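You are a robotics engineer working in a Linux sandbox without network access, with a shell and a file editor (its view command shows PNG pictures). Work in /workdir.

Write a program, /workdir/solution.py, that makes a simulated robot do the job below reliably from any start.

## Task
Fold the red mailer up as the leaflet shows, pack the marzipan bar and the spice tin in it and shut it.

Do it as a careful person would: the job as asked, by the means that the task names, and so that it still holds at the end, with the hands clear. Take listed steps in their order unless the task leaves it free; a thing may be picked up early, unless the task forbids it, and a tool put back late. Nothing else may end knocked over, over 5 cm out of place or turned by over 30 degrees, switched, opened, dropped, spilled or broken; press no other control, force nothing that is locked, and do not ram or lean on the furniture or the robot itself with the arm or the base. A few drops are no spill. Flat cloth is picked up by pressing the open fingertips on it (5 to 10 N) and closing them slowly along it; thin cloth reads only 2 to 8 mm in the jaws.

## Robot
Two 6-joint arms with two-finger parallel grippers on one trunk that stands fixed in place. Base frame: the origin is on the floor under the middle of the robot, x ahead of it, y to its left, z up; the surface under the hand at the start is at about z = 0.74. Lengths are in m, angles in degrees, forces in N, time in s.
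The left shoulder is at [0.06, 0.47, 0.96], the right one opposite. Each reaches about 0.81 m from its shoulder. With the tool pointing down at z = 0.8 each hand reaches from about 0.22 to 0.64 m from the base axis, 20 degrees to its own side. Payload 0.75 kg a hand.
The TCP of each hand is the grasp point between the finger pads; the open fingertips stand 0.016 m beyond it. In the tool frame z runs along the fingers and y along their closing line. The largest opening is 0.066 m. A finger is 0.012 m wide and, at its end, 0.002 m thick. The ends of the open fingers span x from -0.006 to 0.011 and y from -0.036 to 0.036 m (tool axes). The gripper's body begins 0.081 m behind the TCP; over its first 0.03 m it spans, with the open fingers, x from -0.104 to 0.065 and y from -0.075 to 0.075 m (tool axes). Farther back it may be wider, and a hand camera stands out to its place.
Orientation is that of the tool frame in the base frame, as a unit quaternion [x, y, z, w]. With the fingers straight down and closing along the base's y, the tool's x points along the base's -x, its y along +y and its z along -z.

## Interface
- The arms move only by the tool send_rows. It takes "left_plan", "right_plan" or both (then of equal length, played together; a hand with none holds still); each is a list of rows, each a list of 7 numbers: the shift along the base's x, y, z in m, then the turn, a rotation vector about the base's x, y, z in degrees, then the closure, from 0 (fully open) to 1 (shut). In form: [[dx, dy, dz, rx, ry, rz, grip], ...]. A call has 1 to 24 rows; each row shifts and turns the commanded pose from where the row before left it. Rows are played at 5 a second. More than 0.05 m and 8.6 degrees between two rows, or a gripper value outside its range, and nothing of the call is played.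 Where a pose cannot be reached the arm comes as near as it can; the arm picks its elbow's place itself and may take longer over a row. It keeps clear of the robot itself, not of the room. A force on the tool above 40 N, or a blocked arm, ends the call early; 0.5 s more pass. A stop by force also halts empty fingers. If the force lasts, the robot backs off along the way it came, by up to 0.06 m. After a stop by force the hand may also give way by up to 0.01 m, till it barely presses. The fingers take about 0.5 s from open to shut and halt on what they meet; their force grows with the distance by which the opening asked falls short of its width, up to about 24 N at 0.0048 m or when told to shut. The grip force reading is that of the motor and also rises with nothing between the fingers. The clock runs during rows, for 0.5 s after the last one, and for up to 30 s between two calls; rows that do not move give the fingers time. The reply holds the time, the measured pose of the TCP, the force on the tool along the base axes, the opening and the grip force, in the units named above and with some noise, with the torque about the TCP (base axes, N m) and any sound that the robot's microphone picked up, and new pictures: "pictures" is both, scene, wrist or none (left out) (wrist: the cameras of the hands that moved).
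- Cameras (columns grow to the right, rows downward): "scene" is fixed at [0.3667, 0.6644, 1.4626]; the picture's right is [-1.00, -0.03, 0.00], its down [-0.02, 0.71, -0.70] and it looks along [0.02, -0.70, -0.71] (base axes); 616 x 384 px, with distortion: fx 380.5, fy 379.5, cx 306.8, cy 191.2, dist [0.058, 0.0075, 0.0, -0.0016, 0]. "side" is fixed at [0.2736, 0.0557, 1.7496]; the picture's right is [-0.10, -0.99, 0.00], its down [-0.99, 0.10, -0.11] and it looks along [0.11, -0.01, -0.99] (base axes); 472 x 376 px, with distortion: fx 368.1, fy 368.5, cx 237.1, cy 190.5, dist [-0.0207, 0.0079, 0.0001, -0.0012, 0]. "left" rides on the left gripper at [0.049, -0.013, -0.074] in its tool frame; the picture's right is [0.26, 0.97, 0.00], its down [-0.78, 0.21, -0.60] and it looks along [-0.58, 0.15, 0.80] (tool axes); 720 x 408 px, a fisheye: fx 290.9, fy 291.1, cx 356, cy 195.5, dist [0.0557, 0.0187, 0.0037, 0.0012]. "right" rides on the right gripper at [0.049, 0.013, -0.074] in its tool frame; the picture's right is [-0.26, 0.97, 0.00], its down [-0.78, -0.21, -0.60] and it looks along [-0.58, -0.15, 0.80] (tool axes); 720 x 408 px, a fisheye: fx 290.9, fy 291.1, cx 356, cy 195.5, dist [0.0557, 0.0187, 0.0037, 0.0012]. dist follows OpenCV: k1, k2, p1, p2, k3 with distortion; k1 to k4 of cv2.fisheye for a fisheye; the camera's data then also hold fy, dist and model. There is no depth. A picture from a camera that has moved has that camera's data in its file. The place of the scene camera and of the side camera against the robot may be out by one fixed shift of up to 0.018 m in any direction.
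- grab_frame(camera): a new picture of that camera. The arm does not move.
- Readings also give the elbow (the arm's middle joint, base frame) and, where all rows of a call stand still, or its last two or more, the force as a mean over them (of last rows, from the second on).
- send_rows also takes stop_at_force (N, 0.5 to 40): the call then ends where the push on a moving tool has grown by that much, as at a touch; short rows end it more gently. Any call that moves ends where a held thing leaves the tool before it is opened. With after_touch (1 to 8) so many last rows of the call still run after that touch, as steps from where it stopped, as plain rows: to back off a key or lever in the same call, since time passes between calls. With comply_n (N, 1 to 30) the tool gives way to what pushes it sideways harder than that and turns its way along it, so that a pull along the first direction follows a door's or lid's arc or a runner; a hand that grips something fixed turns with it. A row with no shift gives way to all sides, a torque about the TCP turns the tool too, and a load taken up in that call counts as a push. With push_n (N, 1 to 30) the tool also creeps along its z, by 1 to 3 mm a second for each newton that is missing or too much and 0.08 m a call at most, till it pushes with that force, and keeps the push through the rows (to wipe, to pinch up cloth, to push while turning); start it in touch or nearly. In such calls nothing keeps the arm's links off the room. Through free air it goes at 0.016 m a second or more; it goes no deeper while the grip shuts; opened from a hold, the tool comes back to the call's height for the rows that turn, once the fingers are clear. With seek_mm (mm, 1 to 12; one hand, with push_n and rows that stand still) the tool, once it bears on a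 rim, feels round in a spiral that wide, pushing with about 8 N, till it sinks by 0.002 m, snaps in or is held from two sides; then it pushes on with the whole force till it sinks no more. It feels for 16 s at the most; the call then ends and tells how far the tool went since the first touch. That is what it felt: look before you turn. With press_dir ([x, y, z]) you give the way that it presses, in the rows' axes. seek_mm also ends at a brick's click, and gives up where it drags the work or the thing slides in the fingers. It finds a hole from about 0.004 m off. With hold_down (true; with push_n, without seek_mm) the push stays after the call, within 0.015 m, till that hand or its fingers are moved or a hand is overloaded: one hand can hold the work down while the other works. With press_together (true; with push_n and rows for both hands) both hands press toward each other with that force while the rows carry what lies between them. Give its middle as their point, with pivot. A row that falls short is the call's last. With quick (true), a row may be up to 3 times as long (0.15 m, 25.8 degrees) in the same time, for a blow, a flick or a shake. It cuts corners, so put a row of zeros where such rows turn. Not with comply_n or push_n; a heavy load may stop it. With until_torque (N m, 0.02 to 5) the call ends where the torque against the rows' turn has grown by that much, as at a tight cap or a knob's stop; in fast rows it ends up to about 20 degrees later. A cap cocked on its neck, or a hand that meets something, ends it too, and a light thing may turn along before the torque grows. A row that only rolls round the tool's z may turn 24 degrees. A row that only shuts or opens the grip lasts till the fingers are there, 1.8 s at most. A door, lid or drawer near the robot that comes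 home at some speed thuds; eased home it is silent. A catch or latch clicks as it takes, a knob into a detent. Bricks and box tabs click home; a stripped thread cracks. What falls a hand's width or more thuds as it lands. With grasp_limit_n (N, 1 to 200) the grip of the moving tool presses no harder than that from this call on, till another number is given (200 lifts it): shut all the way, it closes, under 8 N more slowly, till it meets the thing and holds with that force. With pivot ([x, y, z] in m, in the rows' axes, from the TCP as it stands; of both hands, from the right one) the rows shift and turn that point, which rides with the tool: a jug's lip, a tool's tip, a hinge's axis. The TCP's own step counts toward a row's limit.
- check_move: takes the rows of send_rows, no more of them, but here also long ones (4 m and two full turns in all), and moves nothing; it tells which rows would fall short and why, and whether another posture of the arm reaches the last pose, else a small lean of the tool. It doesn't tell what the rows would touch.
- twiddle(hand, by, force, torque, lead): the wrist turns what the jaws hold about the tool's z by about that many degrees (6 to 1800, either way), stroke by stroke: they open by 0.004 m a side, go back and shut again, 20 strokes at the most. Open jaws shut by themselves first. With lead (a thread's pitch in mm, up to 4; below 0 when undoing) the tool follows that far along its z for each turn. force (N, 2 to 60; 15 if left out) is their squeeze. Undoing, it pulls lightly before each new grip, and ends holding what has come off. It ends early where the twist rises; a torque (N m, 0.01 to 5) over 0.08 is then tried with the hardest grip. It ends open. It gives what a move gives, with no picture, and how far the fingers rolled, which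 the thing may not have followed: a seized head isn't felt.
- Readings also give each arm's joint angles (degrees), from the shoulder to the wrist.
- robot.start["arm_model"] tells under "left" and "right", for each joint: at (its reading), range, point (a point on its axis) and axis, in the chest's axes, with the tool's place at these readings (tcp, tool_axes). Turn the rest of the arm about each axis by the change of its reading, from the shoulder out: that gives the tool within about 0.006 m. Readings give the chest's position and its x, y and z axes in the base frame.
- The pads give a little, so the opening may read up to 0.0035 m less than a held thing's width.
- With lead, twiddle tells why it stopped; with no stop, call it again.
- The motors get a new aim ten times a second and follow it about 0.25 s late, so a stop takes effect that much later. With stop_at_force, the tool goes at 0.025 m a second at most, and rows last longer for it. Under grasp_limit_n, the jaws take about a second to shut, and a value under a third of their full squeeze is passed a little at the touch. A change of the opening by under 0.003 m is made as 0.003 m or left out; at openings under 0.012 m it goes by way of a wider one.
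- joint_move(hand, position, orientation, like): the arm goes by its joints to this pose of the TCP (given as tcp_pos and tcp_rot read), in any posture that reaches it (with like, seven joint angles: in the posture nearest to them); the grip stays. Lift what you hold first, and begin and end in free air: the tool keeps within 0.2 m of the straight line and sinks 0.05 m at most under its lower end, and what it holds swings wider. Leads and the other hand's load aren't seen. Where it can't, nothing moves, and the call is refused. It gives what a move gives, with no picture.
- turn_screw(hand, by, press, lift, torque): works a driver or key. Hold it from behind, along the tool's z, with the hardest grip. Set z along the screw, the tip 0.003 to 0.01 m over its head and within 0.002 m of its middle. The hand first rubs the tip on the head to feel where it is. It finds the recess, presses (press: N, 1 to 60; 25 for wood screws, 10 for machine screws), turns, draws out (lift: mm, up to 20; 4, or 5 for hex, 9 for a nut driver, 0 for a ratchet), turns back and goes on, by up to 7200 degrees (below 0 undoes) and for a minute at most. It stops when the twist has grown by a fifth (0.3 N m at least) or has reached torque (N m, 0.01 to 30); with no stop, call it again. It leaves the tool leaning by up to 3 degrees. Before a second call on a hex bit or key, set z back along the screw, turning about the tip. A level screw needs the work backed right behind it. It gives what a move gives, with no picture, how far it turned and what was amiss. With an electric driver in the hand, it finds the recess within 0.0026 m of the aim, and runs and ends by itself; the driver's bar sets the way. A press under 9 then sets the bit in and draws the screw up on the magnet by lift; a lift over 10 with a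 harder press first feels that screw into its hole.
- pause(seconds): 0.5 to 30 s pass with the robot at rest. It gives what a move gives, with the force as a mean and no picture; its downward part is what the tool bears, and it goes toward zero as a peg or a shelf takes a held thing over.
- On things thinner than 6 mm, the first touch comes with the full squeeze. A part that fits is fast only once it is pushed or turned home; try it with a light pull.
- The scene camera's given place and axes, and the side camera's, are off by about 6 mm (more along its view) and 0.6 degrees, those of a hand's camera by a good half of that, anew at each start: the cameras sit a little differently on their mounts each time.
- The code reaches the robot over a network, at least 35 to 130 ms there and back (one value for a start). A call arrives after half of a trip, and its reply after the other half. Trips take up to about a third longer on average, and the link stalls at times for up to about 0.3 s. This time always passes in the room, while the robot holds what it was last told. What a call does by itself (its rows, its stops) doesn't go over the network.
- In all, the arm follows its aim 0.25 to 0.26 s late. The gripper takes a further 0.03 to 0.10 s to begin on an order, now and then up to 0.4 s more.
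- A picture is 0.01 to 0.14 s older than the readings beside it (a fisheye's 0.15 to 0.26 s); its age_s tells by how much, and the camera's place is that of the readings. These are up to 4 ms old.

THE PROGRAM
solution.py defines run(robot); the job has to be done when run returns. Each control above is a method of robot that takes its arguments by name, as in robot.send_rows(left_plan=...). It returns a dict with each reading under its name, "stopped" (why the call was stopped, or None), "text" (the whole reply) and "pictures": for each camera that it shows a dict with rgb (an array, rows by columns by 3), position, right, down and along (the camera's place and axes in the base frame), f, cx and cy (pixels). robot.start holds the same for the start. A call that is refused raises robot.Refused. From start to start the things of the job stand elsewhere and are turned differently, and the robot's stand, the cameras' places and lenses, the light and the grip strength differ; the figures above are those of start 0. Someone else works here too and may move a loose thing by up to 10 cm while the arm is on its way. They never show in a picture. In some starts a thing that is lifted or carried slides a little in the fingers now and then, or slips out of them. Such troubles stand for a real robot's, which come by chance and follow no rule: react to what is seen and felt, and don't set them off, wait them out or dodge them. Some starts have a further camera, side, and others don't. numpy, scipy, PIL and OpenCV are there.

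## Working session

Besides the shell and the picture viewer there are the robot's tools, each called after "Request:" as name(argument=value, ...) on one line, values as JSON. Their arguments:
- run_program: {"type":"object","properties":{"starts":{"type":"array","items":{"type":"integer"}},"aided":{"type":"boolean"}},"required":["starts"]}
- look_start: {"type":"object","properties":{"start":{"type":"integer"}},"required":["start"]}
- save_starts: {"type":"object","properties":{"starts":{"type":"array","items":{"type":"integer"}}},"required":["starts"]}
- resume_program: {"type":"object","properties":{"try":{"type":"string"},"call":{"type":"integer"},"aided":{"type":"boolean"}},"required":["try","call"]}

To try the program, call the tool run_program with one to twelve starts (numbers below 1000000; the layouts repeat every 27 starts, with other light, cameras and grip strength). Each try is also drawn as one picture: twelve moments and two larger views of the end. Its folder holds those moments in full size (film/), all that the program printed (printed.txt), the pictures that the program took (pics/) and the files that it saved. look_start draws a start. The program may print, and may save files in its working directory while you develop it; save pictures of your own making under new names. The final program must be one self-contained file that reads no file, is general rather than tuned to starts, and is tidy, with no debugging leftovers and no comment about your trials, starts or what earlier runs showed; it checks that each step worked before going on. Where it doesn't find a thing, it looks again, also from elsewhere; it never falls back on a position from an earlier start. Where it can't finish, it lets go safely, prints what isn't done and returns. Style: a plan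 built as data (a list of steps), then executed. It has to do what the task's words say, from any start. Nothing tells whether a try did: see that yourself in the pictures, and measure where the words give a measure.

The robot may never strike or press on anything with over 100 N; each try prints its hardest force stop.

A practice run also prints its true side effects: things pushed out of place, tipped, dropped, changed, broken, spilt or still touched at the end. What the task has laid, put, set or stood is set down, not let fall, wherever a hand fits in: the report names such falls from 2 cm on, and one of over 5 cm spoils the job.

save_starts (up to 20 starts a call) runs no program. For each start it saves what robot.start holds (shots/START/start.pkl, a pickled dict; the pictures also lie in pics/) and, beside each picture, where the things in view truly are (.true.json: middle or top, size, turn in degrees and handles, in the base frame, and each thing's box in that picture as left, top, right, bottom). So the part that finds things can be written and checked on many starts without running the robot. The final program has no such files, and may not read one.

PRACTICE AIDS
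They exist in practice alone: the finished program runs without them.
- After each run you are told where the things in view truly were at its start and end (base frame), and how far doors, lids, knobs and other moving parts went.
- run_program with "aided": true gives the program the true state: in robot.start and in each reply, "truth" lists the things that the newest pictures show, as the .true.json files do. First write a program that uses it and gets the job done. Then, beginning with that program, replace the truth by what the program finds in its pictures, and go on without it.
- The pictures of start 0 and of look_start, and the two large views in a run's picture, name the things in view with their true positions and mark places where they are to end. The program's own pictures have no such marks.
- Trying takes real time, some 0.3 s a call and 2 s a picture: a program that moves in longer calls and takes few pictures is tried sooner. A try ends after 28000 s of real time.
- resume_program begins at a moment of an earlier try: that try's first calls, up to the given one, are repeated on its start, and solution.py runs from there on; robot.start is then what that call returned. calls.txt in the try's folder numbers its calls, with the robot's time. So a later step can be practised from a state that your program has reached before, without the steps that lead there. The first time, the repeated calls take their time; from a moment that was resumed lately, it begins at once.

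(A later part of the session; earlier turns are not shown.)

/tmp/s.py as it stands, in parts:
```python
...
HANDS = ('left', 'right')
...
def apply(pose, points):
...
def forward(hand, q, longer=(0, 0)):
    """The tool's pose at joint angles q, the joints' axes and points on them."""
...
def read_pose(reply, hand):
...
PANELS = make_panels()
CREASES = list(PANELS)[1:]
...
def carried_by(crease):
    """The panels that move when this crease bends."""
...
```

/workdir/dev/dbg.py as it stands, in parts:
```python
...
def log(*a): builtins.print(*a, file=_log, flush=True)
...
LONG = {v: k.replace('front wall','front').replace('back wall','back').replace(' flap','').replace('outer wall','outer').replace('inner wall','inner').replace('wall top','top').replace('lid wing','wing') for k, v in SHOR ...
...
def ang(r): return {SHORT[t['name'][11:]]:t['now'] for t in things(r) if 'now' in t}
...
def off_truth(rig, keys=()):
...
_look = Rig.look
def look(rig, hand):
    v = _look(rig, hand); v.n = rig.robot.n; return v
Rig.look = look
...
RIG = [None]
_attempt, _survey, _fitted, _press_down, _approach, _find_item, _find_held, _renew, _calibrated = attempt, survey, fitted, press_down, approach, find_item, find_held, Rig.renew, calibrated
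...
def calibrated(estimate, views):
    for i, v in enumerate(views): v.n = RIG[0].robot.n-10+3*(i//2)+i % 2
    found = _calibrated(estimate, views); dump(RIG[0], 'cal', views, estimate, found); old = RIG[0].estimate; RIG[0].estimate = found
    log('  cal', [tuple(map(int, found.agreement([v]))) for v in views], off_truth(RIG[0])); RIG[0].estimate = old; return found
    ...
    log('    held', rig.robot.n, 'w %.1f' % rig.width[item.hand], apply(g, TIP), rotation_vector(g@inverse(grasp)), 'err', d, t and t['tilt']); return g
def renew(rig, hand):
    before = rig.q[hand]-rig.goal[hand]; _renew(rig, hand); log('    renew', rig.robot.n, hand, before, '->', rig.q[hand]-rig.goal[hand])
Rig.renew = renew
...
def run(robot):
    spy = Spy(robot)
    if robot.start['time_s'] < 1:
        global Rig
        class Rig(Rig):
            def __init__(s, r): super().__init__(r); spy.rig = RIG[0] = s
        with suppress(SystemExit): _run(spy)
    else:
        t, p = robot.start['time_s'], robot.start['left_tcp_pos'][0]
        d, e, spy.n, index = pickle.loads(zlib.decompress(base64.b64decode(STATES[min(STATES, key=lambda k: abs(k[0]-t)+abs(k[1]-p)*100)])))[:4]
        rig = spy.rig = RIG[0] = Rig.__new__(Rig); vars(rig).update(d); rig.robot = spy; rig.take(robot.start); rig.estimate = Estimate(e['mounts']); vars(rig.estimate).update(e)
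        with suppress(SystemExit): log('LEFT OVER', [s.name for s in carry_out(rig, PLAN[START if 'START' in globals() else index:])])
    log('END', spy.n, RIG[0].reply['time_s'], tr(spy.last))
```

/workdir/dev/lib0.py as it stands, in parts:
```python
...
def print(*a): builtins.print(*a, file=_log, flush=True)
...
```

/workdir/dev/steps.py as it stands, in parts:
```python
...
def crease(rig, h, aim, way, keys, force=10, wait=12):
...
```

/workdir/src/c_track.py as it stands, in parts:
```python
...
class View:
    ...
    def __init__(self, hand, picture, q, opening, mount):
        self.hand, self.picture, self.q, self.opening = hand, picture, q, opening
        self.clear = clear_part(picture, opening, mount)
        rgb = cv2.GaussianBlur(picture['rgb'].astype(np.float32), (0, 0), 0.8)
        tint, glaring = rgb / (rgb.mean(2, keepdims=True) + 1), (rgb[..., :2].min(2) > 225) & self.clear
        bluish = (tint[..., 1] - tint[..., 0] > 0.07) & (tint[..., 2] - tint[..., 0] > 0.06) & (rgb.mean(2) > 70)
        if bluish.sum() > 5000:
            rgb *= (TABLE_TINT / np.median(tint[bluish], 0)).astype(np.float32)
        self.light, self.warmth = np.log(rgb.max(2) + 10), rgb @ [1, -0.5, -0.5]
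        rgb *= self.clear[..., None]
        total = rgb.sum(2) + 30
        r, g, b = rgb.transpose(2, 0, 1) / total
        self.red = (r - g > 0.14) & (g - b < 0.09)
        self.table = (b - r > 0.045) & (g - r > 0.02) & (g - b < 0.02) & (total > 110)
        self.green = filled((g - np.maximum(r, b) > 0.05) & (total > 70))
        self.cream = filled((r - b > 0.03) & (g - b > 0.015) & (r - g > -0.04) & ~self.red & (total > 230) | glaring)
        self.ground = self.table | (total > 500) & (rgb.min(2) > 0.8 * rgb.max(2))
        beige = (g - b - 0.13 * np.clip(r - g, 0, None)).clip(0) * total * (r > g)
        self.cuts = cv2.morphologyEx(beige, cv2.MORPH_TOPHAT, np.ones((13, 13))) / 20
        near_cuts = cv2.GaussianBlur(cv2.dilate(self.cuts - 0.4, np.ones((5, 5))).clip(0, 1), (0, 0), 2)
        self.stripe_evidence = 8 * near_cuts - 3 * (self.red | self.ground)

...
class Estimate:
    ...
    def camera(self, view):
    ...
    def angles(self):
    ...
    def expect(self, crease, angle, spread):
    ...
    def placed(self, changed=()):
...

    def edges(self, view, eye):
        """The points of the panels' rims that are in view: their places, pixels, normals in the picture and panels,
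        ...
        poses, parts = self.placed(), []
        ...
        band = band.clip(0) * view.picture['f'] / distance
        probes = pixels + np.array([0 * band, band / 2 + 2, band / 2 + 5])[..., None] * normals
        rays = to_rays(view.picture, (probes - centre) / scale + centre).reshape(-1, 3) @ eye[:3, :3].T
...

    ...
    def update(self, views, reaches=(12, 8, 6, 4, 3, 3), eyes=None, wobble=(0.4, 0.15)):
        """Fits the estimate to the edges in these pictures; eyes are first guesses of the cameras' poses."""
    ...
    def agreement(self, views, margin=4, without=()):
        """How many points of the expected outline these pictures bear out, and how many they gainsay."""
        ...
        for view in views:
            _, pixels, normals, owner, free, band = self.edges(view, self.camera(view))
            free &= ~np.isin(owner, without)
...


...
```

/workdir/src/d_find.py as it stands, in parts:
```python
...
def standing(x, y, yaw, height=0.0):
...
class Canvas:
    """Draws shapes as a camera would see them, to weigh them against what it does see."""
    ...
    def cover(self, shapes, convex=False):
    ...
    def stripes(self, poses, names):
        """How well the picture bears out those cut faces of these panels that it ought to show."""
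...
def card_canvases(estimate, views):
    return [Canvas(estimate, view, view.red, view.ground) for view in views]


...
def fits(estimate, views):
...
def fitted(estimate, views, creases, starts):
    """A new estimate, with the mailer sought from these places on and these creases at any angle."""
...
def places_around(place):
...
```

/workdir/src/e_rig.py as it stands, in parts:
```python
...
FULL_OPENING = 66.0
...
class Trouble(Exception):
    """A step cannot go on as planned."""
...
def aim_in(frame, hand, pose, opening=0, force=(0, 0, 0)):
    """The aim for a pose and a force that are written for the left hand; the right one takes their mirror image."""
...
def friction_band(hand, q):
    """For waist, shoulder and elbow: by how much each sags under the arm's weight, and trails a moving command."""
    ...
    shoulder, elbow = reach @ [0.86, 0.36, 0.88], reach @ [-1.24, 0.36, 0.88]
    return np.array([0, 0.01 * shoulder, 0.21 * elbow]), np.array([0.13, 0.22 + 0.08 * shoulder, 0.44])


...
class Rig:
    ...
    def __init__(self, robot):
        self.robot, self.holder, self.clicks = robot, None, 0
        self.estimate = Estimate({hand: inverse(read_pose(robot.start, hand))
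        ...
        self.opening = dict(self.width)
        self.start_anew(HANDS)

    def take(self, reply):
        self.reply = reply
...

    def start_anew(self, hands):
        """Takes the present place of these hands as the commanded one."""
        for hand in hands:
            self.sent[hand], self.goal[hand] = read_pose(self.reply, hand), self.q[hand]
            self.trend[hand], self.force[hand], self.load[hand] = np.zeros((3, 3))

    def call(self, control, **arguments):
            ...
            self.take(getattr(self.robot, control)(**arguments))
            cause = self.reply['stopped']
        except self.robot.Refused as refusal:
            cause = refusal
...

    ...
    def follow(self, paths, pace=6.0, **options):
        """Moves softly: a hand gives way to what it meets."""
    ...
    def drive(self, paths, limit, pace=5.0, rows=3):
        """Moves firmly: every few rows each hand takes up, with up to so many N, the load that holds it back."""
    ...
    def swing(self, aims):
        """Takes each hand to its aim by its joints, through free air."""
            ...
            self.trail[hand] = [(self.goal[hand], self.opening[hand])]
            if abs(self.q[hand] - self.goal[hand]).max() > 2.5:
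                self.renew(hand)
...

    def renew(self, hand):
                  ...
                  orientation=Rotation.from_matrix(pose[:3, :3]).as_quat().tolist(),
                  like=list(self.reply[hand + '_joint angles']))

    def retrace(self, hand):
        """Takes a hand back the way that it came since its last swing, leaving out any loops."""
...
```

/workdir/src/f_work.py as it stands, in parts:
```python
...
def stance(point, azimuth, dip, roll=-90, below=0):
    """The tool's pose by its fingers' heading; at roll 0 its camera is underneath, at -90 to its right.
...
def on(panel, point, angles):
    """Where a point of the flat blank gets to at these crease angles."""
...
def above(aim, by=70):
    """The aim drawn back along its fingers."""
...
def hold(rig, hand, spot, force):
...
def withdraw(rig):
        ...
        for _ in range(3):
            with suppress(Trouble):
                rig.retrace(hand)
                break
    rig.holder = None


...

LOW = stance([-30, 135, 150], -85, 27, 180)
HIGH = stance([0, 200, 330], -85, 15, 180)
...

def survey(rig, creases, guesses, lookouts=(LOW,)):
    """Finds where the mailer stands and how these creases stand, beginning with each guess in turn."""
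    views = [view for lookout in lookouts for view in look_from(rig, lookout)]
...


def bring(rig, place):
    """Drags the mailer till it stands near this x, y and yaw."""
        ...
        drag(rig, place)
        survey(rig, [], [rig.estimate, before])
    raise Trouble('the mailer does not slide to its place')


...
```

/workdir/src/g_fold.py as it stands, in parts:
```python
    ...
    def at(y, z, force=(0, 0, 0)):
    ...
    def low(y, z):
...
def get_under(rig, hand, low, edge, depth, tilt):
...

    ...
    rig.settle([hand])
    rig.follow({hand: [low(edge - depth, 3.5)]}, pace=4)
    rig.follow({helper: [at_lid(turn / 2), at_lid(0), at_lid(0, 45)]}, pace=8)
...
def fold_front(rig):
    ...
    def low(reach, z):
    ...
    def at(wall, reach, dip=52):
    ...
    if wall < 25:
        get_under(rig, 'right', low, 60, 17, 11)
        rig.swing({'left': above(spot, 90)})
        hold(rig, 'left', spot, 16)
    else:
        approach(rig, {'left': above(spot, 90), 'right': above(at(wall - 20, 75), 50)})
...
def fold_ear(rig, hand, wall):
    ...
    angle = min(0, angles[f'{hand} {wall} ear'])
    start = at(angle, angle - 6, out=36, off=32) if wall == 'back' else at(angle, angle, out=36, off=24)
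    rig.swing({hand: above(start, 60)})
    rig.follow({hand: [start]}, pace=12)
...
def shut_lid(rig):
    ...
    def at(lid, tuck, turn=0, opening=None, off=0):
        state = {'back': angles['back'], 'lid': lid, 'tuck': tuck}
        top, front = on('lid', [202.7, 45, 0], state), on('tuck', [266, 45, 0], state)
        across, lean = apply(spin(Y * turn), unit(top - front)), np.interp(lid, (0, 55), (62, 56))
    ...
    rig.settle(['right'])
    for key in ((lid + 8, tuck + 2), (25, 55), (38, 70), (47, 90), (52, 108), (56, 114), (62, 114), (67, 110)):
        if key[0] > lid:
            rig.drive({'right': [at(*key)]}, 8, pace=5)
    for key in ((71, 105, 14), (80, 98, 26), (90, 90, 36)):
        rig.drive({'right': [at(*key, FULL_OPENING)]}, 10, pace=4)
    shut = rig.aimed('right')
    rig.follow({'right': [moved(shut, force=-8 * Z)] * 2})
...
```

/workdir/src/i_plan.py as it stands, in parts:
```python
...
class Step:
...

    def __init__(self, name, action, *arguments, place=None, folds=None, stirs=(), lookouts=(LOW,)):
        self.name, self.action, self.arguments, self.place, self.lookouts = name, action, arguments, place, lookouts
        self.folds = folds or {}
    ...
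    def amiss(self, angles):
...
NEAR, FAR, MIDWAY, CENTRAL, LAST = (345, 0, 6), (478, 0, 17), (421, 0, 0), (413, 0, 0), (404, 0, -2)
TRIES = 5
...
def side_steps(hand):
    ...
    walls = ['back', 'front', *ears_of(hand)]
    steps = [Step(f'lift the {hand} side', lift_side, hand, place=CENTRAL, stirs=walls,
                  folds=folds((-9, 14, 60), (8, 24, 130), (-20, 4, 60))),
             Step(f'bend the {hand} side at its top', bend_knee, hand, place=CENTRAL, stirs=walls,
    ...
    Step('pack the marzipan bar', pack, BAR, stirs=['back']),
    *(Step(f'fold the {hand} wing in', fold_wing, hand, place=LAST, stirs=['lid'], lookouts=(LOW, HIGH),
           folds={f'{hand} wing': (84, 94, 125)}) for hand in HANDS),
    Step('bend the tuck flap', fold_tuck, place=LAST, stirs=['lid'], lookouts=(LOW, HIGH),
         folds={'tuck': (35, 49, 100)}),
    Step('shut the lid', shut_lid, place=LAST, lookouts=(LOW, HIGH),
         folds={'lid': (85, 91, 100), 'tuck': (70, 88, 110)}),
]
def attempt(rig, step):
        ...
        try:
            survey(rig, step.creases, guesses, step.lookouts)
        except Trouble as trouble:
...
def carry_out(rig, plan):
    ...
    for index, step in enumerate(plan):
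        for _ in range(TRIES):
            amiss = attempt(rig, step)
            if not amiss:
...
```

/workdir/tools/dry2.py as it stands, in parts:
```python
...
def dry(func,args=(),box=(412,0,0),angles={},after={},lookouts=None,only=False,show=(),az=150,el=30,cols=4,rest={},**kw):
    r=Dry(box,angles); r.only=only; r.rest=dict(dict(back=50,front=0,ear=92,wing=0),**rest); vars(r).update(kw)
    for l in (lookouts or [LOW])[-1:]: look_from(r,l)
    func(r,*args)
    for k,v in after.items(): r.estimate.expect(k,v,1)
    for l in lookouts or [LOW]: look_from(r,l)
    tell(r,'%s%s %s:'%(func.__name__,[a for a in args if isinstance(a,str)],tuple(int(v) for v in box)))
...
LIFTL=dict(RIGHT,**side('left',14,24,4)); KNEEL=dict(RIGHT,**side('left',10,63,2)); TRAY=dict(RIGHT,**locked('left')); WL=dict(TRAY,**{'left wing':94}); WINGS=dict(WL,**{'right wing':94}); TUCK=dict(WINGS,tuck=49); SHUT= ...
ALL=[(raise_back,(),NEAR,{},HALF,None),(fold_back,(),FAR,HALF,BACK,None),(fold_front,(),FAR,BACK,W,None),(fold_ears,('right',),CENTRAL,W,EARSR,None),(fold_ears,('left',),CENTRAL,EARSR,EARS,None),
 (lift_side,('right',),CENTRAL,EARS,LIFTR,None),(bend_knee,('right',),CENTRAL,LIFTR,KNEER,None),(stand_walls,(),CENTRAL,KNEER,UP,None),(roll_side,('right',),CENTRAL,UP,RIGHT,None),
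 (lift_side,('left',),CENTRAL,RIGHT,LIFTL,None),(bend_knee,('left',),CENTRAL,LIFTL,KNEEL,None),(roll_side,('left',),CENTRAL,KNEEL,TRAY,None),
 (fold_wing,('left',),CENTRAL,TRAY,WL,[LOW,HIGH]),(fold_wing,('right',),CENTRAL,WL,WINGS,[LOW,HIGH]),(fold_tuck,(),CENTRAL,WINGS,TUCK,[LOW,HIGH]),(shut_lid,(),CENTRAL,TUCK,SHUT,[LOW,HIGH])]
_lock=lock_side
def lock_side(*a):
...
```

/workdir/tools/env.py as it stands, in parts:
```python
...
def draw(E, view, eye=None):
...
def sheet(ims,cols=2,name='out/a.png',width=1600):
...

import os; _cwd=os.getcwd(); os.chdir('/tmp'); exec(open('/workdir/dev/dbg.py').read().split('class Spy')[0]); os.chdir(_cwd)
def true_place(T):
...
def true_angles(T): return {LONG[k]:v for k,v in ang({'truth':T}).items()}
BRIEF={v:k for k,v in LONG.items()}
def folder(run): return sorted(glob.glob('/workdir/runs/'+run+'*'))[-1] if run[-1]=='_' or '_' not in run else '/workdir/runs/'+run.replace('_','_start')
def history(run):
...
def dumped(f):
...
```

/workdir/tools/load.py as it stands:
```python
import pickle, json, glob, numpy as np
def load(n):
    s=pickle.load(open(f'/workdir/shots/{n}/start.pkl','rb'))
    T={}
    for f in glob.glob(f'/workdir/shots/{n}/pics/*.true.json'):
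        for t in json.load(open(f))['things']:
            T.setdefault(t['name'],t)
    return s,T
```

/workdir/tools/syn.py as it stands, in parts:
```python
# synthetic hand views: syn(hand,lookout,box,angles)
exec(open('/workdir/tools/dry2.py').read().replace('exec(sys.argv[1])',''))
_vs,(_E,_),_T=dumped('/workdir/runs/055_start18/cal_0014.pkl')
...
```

```bash
cd /workdir; python3 - <<'E'
def edit(f,*pairs):
    s=open(f).read()
    for a,b in pairs:
        assert s.count(a)==1,(f,a,s.count(a)); s=s.replace(a,b)
    open(f,'w').write(s)
edit('src/e_rig.py',
("np.array([0, 0.01 * shoulder, 0.21 * elbow]), np.array([0.13, 0.22 + 0.08 * shoulder, 0.44])","np.array([0, 0.15 * shoulder, 0.11 * elbow]), np.array([0.14, 0.28 + 0.065 * shoulder, 0.39])"),
("self.robot, self.holder, self.clicks = robot, None, 0","self.robot, self.holder, self.clicks, self.failures, self.astray = robot, None, 0, 0, set()"),
("        self.start_anew(HANDS)\n\n    def take","        self.start_anew()\n\n    def take"),
('''    def start_anew(self, hands):
        """Takes the present place of these hands as the commanded one."""
        for hand in hands:
            self.sent[hand], self.goal[hand] = read_pose(self.reply, hand), self.q[hand]
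''','''    def start_anew(self):
        """Takes the command that keeps the hands where they are as the last one."""
        self.astray = set(HANDS)
        for hand, q in self.q.items():
            self.sent[hand], self.goal[hand] = forward(hand, q - np.r_[friction_band(hand, q)[0], 0, 0, 0])[0], q
'''),
("""            cause = self.reply['stopped']
""","""            self.astray |= {hand for hand in HANDS if hand + ' hand out of reach' in self.reply['text']}
            cause = self.reply['stopped']
"""),
("            self.start_anew(HANDS)\n            self.holder","            self.start_anew()\n            self.holder"),
("            if abs(self.q[hand] - self.goal[hand]).max() > 2.5:","            if hand in self.astray or abs(self.q[hand] - self.goal[hand]).max() > 2.5:"),
("""                  like=list(self.reply[hand + '_joint angles']))
""","""                  like=list(self.reply[hand + '_joint angles']))
        self.astray.discard(hand)
"""))
edit('src/c_track.py',
("        self.ground = self.table | (total > 500) & (rgb.min(2) > 0.8 * rgb.max(2))\n",
 "        self.ground = self.table | (total > 420) & (rgb.min(2) > 0.75 * rgb.max(2))\n        self.other = self.table | (total > 200) & (r - g < 0.1)\n"),
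("    def edges(self, view, eye):","    def edges(self, view, eye, margin=5):"),
("np.array([0 * band, band / 2 + 2, band / 2 + 5])","np.array([0 * band, band / 2 + 2, band / 2 + margin])"),
("self.edges(view, self.camera(view))","self.edges(view, self.camera(view), margin + 1)"))
edit('src/d_find.py',("Canvas(estimate, view, view.red, view.ground)","Canvas(estimate, view, view.red, view.other)"))
s=open('src/f_work.py').read()
a=s.index("LOW = stance"); b=s.index("def bring")
s=s[:a]+'''OVERHEAD = stance([-5, 165, 190], -84, 30, 180)
PROFILE = stance([5, 280, 110], -75, 22, 90)
HIGH = stance([0, 200, 330], -85, 15, 180)
ASIDE = stance([-60, 170, 190], -65, 35, 180)


def look_from(rig, *lookouts):
    """Pictures from both hands; they keep their distance from the deck and the easel wherever the mailer is."""
    frame, views = standing(*np.clip(rig.estimate.place, [335, -70, -16], [480, 70, 16])), []
    for lookout in lookouts:
        rig.swing({hand: aim_in(frame, hand, lookout, FULL_OPENING) for hand in HANDS})
        views += [rig.look(hand) for hand in HANDS]
    return views


def explain(views, creases, guesses):
    """The first estimate that fits the pictures: near each guess, then farther off with every bent crease sought."""
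    bent = [crease for crease in CREASES if (crease in guesses[0].handled or crease in creases)
            and not crease.endswith(('top', 'inner'))]
    searches = [(guess, creases, [guess.place]) for guess in guesses]
    for guess, sought, starts in searches + [(guess, bent, places_around(guess.place)) for guess in guesses]:
        found = fitted(guess, views, sought, starts)
        if fits(found, views):
            return found
    return None


def survey(rig, creases, guesses, doubtful=lambda angles: False):
    """Finds where the mailer stands and how these creases stand; a doubtful finding is checked from other sides."""
    views = []
    for round_, lookouts in enumerate(((PROFILE, OVERHEAD), (HIGH, ASIDE), (PROFILE, OVERHEAD))):
        views = views[-4:] + look_from(rig, *lookouts)
        found = explain(views, creases, guesses)
        if found:
            rig.estimate = found
            if round_ or not doubtful(found.angles):
                return
    raise Trouble('the mailer cannot be made out')


def glance(rig, creases):
    """Corrects the mailer's place from where the hands are, if their pictures are clear about it."""
    views = [rig.look(hand) for hand in HANDS]
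    found = fitted(rig.estimate, views, creases, [rig.estimate.place])
    if fits(found, views) and np.linalg.norm(found.place - rig.estimate.place) < 35:
        rig.estimate = found


'''+s[b:]
open('src/f_work.py','w').write(s)
edit('src/f_work.py',("        survey(rig, [], [rig.estimate, before])","        survey(rig, ['back'] if 'back' in before.handled else [], [rig.estimate, before])"))
edit('src/i_plan.py',
("place=None, folds=None, stirs=(), lookouts=(LOW,)):","place=None, folds=None, stirs=()):"),
("self.name, self.action, self.arguments, self.place, self.lookouts = name, action, arguments, place, lookouts","self.name, self.action, self.arguments, self.place = name, action, arguments, place"),
("fold_wing, hand, place=LAST, stirs=['lid'], lookouts=(LOW, HIGH),","fold_wing, hand, place=LAST, stirs=['lid'],"),
("""stirs=['lid'], lookouts=(LOW, HIGH),
         folds={'tuck'""","stirs=['lid'], folds={'tuck'"),
("""place=LAST, lookouts=(LOW, HIGH),
         folds={'lid'""","place=LAST, folds={'lid'"),
("survey(rig, step.creases, guesses, step.lookouts)","survey(rig, step.creases, guesses, lambda angles: amiss or step.amiss(angles))"),
("        for _ in range(TRIES):\n","        for rig.failures in range(TRIES):\n"),
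("place=CENTRAL,\n                             folds={'back': (82, 88, 99), 'front': (79, 85, 99)}","place=CENTRAL, stirs=['right outer'],\n                             folds={'back': (82, 88, 99), 'front': (79, 85, 99)}"),
("""    with suppress(Trouble):
        for hand in HANDS:
            rig.renew(hand)
""",""))
edit('src/g_fold.py',
("rig.follow({hand: [low(edge - depth, 3.5)]}, pace=4)","rig.follow({hand: [low(edge - depth * (1 + rig.failures / 4), 3.5)]}, pace=4)"),
("""low, 60, 17, 11)
        rig.swing({'left': above(spot, 90)})
        hold(rig, 'left', spot, 16)
""","""low, 60, 22, 11)
        rig.swing({'left': above(spot, 90)})
        hold(rig, 'left', spot, 16)
        glance(rig, ['back', 'front'])
"""),
("""    start = at(angle, angle - 6, out=36, off=32) if wall == 'back' else at(angle, angle, out=36, off=24)
""","""    start = at(angle, angle - 6, out=36, off=32) if wall == 'back' else at(angle, max(angle, -12), out=36, off=24)
"""),
("""        top, front = on('lid', [202.7, 45, 0], state), on('tuck', [266, 45, 0], state)""","""        top, front = on('lid', [202.7, 22, 0], state), on('tuck', [264, 22, 0], state)"""),
("""    for key in ((lid + 8, tuck + 2), (25, 55), (38, 70), (47, 90), (52, 108), (56, 114), (62, 114), (67, 110)):
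        if key[0] > lid:
            rig.drive({'right': [at(*key)]}, 8, pace=5)
    for key in ((71, 105, 14), (80, 98, 26), (90, 90, 36)):
        rig.drive({'right': [at(*key, FULL_OPENING)]}, 10, pace=4)
""","""    bent = 116 + 3 * rig.failures
    for key in zip(np.linspace(lid, min(lid + 18, 57), 6)[1:], np.linspace(tuck, bent, 6)[1:]):
        rig.drive({'right': [at(*key)]}, 4, pace=4)
    rig.drive({'right': [at(angle, bent) for angle in (30, 40, 50, 58, 64) if angle > key[0]]}, 3, pace=5)
    rig.drive({'right': [at(69, 113, 6), at(73, 108, 28), at(74, 106, 32, FULL_OPENING)]}, 3, pace=4)
    rig.drive({'right': [at(80, 98, 34, FULL_OPENING), at(90, 90, 36, FULL_OPENING)]}, 8, pace=4)
"""))
edit('dev/dbg.py',
("def survey(rig, creases, guesses, lookouts=(LOW,)):\n    _survey(rig, creases, guesses, lookouts)","_glance = glance\ndef glance(rig, creases):\n    p = rig.estimate.place; _glance(rig, creases); log('  glance', rig.robot.n, rig.estimate.place-p, off_truth(rig, creases))\ndef survey(rig, creases, guesses, *more):\n    _survey(rig, creases, guesses, *more)"),
("def renew(rig, hand):\n    before = rig.q[hand]-rig.goal[hand]; _renew(rig, hand); log(","def renew(rig, hand):\n    before = rig.q[hand]-rig.goal[hand]; _renew(rig, hand); rig.robot.n > 6 and log("),
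("v.n = RIG[0].robot.n-10+3*(i//2)+i % 2","v.n = GRABS[i-len(views)]"),
("v = _look(rig, hand); v.n = rig.robot.n; return v","v = _look(rig, hand); v.n = rig.robot.n; GRABS.append(v.n); return v\nGRABS = []"),
("vars(rig).update(d); rig.robot = spy","rig.failures, rig.astray = 0, set(); vars(rig).update(d); rig.robot = spy"))
s=open('tools/dry2.py').read()
s=s.replace("for l in (lookouts or [LOW])[-1:]: look_from(r,l)","look_from(r,OVERHEAD)").replace("for l in lookouts or [LOW]: look_from(r,l)","look_from(r,PROFILE,OVERHEAD)\n    if lookouts: look_from(r,HIGH,ASIDE,PROFILE)").replace("[LOW,HIGH]","1").replace("s.n=0;","s.n=s.failures=0;").replace("_lock=lock_side","def glance(*a): pass\n_lock=lock_side")
s=s.replace("(fold_ears,('right',),CENTRAL","(fold_ears,('right',),MIDWAY").replace("(fold_ears,('left',),CENTRAL","(fold_ears,('left',),MIDWAY").replace("',),CENTRAL,TRAY,WL","',),LAST,TRAY,WL").replace("CENTRAL,WL,","LAST,WL,").replace("(),CENTRAL,WINGS","(),LAST,WINGS").replace("(),CENTRAL,TUCK","(),LAST,TUCK")
open('tools/dry2.py','w').write(s)
E
grep -n "LOW\b" src/*.py dev/dbg.py tools/*.py | head; python3 tools/dry2.py "
for f,a,b,x,y,l in ALL: dry(f,a,b,x,y,1)
dry(shut_lid,(),LAST,dict(TUCK,lid=54,tuck=55),SHUT)" 2>&1 | cut -c1-420
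```

```text
raise_back[] (345, 0, 6): l:bend 12..12 @56
fold_back[] (478, 0, 17): r:rail/tuck -1..-1 @36/143-40 | l:bend 10..10 @51
fold_front[] (478, 0, 17): SWING hands:/ -7..-7 @2 | l:base/tuck -1..-1 @5-8 | l:rail/tuck -1..-1 @5-8 | l:base/lid -1..-0 @6-7 | hands:/ -10..-10 @10 | l:eye/Lwi 0..2 @12-36 | l:bend 10..10 @41
fold_ears['right'] (421, 0, 0): 
fold_ears['left'] (421, 0, 0): 
lift_side['right'] (413, 0, 0): l:base/tuck -1..-1 @6-7
bend_knee['right'] (413, 0, 0): 
stand_walls[] (413, 0, 0): l:rail/Lwi 1..1 @14/91/0
roll_side['right'] (413, 0, 0): 
lift_side['left'] (413, 0, 0): r:base/tuck -1..-1 @5-8 | r:rail/tuck -1..2 @5-8 | r:base/lid 2..2 @6-7 | r:rail/lid 2..2 @12-28
bend_knee['left'] (413, 0, 0): r:rail/lid 2..2 @6-24 | SWING r:tip-/tuck 3..3 @26 | SWING r:fing/tuck 6..6 @26
roll_side['left'] (413, 0, 0): l:d405/Lwi 1..1 @28-42,48-62,68-83
fold_wing['left'] (404, 0, -2): SWING r:fing/tuck -1..3 @26 | SWING r:base/tuck 8..8 @26 | SWING r:rail/tuck 4..4 @26 | SWING r:eye/tuck 2..2 @26 | SWING r:tip+/tuck -1..-1 @26
fold_wing['right'] (404, 0, -2): SWING l:fing/tuck 0..4 @26 | SWING l:base/tuck 6..6 @26 | SWING l:rail/tuck 8..8 @26 | SWING l:eye/tuck 8..8 @26 | SWING l:tip-/tuck -0..-0 @26
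fold_tuck[] (404, 0, -2): 
shut_lid[] (404, 0, -2): 
shut_lid[] (404, 0, -2): 
```

```bash
cd /workdir; sed -i 's/enumerate(((PROFILE, OVERHEAD), (HIGH, ASIDE), (PROFILE, OVERHEAD)))/enumerate(((OVERHEAD, PROFILE), (HIGH, ASIDE), (OVERHEAD, PROFILE)))/' src/f_work.py; sed -i 's/look_from(r,OVERHEAD)/look_from(r,PROFILE)/; s/look_from(r,PROFILE,OVERHEAD)/look_from(r,OVERHEAD,PROFILE)/; s/HIGH,ASIDE,PROFILE/HIGH,ASIDE,OVERHEAD/' tools/dry2.py; python3 tools/dry2.py "
for f,a,b,x,y,l in ALL: dry(f,a,b,x,y,1)" 2>&1 | cut -c1-420
```

```text
raise_back[] (345, 0, 6): l:bend 12..12 @56
fold_back[] (478, 0, 17): r:rail/tuck -1..-1 @36/143-40 | l:bend 10..10 @51
fold_front[] (478, 0, 17): l:base/tuck -1..-1 @5-8 | l:rail/tuck -1..-1 @5-8 | l:base/lid -1..-0 @6-7 | hands:/ -10..-10 @10 | l:eye/Lwi 0..2 @12-36 | l:bend 10..10 @41
fold_ears['right'] (421, 0, 0): 
fold_ears['left'] (421, 0, 0): 
lift_side['right'] (413, 0, 0): l:base/tuck -1..-1 @6-7
bend_knee['right'] (413, 0, 0): 
stand_walls[] (413, 0, 0): l:rail/Lwi 1..1 @14/91/0
roll_side['right'] (413, 0, 0): 
lift_side['left'] (413, 0, 0): r:base/tuck -1..-1 @5-8 | r:rail/tuck -1..2 @5-8 | r:base/lid 2..2 @6-7 | r:rail/lid 2..2 @12-28
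bend_knee['left'] (413, 0, 0): SWING r:rail/tuck 4..4 @2 | r:rail/lid 2..2 @6-24
roll_side['left'] (413, 0, 0): l:d405/Lwi 1..1 @28-42,48-62,68-83
fold_wing['left'] (404, 0, -2): 
fold_wing['right'] (404, 0, -2): 
fold_tuck[] (404, 0, -2): 
shut_lid[] (404, 0, -2): 
```

```bash
cd /workdir; cat > tools/refit.py <<'E'
# refit.py RUN... : refits all dumped surveys; prints those with errors
exec(open('/workdir/tools/env.py').read())
for run in sys.argv[1:]:
    run,*only=run.split(':'); d=folder(run); known={}; H=iter(history(run)); errs=[]; t0=time.time(); h=(-1,)
    for f in sorted(glob.glob(d+'/fit_*.pkl')):
        n=int(f[-8:-4])
        if only and str(n) not in only: continue
        for h in H:
            known.update(ang(h[7]))
            if h[0]>=n-3: break
        vs,(E,old,creases,starts),T=dumped(f); A={LONG[k]:v for k,v in known.items()}; A.update(true_angles(T)); F=fitted(E,vs,creases,starts); b,g=F.agreement(vs); p=true_place(T)
        if p is not None: errs.append(F.place-p)
        now=true_angles(T); bad=['%s=%.0f/%.0f(was %.0f)'%(BRIEF[k],F.angles[k],now[k],old.angles[k]) for k in now if k in F.handled and (only or abs(F.angles[k]-now[k])>(16 if k.endswith(('top','inner')) else 10))]
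        if bad or g>.1*b or abs(F.angles['back']-old.angles['back'])>4: print(run,n,b,g,'B %.0f(was %.0f)'%(F.angles['back'],old.angles['back']),*bad)
    print(run,'place err',np.mean(errs,0),np.std(errs,0),'%.1f s each'%((time.time()-t0)/len(errs)))
E
(python3 tools/refit.py 055_16 055_17 & python3 tools/refit.py 055_15 055_18; wait) 2>&1 | cut -c1-160 | sort -s -k1,1
```

```text
055_15 200 326 10 B 87(was 87) Rbe=0/-14(was 0) Lbe=0/-14(was 0)
055_15 231 293 21 B 72(was 72) Rbe=0/-11(was 0) Lbe=0/-10(was 0)
055_15 247 287 20 B 73(was 73) Lbe=0/-10(was 0) Rbe=0/-11(was 0)
055_15 259 312 21 B 72(was 72) Lbe=0/-10(was 0) Rbe=0/-11(was 0)
055_15 292 307 15 B 70(was 70) Lbe=0/-10(was 0)
055_15 382 260 21 B 69(was 69) Rt=25/59(was 15) Ro=35/17(was 41)
055_15 390 251 26 B 69(was 69) Rt=16/59(was 16) Ro=41/17(was 41)
055_15 398 256 25 B 69(was 69) Rt=16/59(was 16) Ro=40/17(was 40)
055_15 406 255 26 B 69(was 69) Rt=17/59(was 16) Ro=39/17(was 41)
055_15 414 248 23 B 69(was 69) Rt=15/59(was 16) Ro=41/17(was 40)
055_15 place err [7.4 -1.0 -0.1] [0.6 0.5 0.2] 1.3 s each
055_16 170 342 4 B 86(was 86) Lbe=0/-13(was 0)
055_16 316 259 11 B 67(was 67) Rbe=84/97(was 84)
055_16 329 268 8 B 67(was 67) Rfe=101/81(was 101) Rbe=84/97(was 84)
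055_16 353 252 4 B 68(was 67) Rt=37/61(was 59) Rbe=84/97(was 84) Ro=23/12(was 8)
055_16 369 263 0 B 85(was 85) Rbe=84/97(was 84)
055_16 place err [6.1 9.6 1.2] [0.8 0.7 0.3] 1.5 s each
055_17 173 310 17 B 86(was 37) Lbe=0/-14(was 0) Rbe=0/-14(was 0)
055_17 214 303 12 B 89(was 33) Lbe=0/-18(was -0) Rbe=0/-18(was 0)
055_17 255 306 10 B 90(was 90) Lbe=-0/-22(was -0) Rbe=-8/-22(was 0)
055_17 284 299 31 B 25(was 25) Rbe=-0/-17(was 0) Lbe=-0/-17(was -0)
055_17 292 308 31 B 26(was 26) Rbe=0/-17(was 0) Lbe=-1/-17(was -1)
055_17 300 298 36 B 25(was 32) Rbe=0/-17(was 0) Lbe=-1/-17(was -1)
055_17 308 303 29 B 26(was 32) Rbe=0/-17(was 0) Lbe=-1/-17(was -1)
055_17 320 306 33 B 32(was 32) Lbe=-0/-17(was -0) Rbe=0/-17(was 0)
055_17 330 270 31 B 71(was 32) Rbe=0/-17(was 0)
055_17 place err [-1.4 -0.9 -0.2] [0.5 0.5 0.3] 0.9 s each
055_18 366 276 28 B 70(was 70) Lbe=12/98(was 12)
055_18 460 274 2 B 88(was 88) Ro=0/16(was 0)
055_18 468 264 1 B 88(was 88) Ro=1/16(was 1)
055_18 476 264 3 B 88(was 88) Ro=0/16(was 0)
055_18 484 263 2 B 87(was 87) Ro=1/16(was 1)
055_18 492 259 2 B 87(was 87) Ro=1/16(was 1)
055_18 500 265 3 B 87(was 87) Ro=0/16(was 0)
055_18 place err [4.0 -0.6 -0.5] [0.7 0.7 0.3] 1.4 s each
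```

```bash
cd /workdir; cat > /tmp/a.py <<'E'
exec(open('/workdir/tools/env.py').read())
vs,(E,old,creases,starts),T=dumped('runs/055_start17/fit_0284.pkl'); print(creases,starts,E.angles['back'],E.angles['front'])
F=deepcopy(old); cs=card_canvases(F,vs); moving=carried_by('back')
others = [apply(pose, PANELS[name].shape) for name, pose in F.placed().items() if name not in moving]
unc=[c.evidence*~c.cover(others) for c in cs]
for b in range(0,100,8):
    P=F.placed({'back':b}); sh=[apply(P[n],PANELS[n].shape) for n in moving]
    print(b,[(int(e[c.cover(sh)].clip(0).sum()),int(e[c.cover(sh)].clip(None,0).sum()),int(c.stripes(P,moving))) for c,e in zip(cs,unc)])
G=deepcopy(F); G.expect('back',73,1)
sheet([draw(F,v) for v in vs]+[draw(G,v) for v in vs],2,width=1100)
E
python3 /tmp/a.py
```

```text
['front', 'back', 'left front ear', 'right front ear'] [array([481.6, 2.4, 17.0])] 89.82103045088972 0.006355517596695946
0 [(2066, -15, -17), (1914, -18, 0)]
8 [(2419, -43, 0), (2237, -79, -32)]
16 [(2625, -55, -2), (2296, -151, -23)]
24 [(2712, -52, -1), (2329, -149, -11)]
32 [(2721, -61, -4), (2338, -190, -2)]
40 [(2715, -48, -33), (2337, -215, 0)]
48 [(2670, -45, -47), (2339, -212, 0)]
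56 [(2631, -45, -33), (2338, -183, -9)]
64 [(2576, -46, -26), (2307, -153, -20)]
72 [(2541, -37, -2), (2235, -46, 2)]
80 [(2357, -25, -56), (1958, -18, -44)]
88 [(2000, -28, -47), (1576, -18, -42)]
96 [(1520, -30, -42), (1091, -19, -39)]
```

View /workdir/out/a.png

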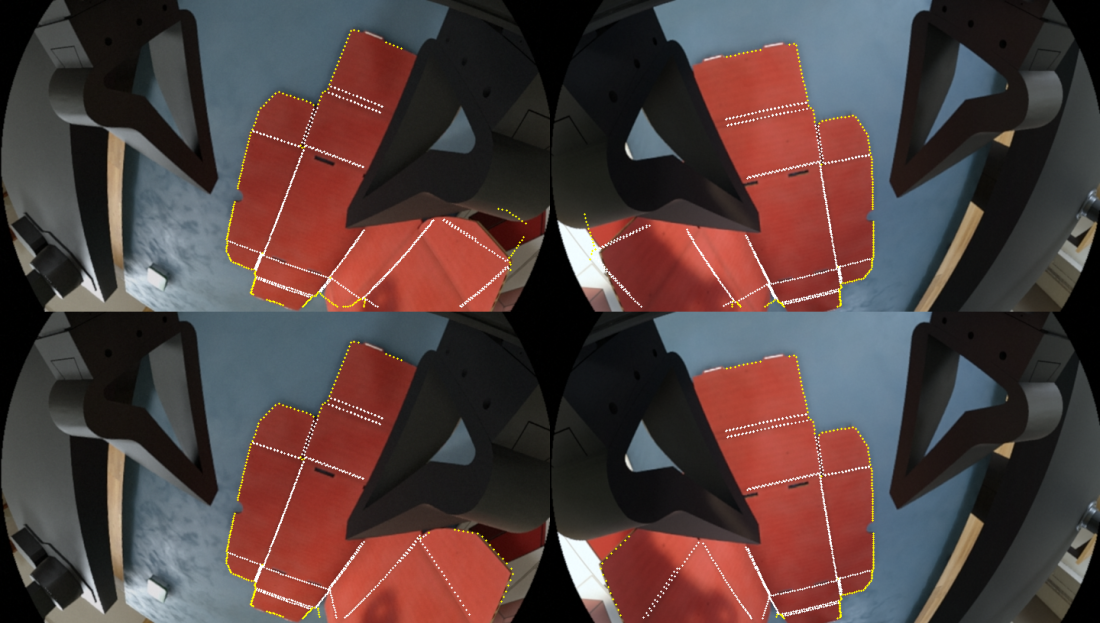

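```bash
cd /workdir && mkdir -p backup && cp -r src backup/src_ctx10 && ls src dev tools && cat tools/mk.sh && wc -l src/*.py
```

```text
dev:
blank.py
cam.py
dbg.py
dbg_old.py
e1.py
e2.py
e3.py
e4.py
e5.py
e6.py
e7.py
kin.py
lib0.py
o.py
p1.py
st.py
state.py
steps.py
tips.py
x1.py
x2.py
x3.py
x4.py
x5.py
x6.py

src:
a_geom.py
b_card.py
c_track.py
d_find.py
e_rig.py
f_work.py
g_fold.py
h_pack.py
i_plan.py

tools:
check.py
common.py
d.sh
dry.py
dry2.py
env.py
f.py
h.py
items.py
lg.sh
load.py
mk.sh
q.py
refit.py
s.py
st.py
state.py
syn.py
t1.py
t2.py
t3.py
t4.py
t5.py
tips.py
v.sh
#!/bin/sh
cd /workdir; cat src/[a-y]_*.py dev/dbg.py "$@" > solution.py; python3 -m py_compile solution.py
  135 src/a_geom.py
  124 src/b_card.py
  308 src/c_track.py
  193 src/d_find.py
  292 src/e_rig.py
  215 src/f_work.py
  357 src/g_fold.py
  133 src/h_pack.py
  113 src/i_plan.py
 1870 total
```

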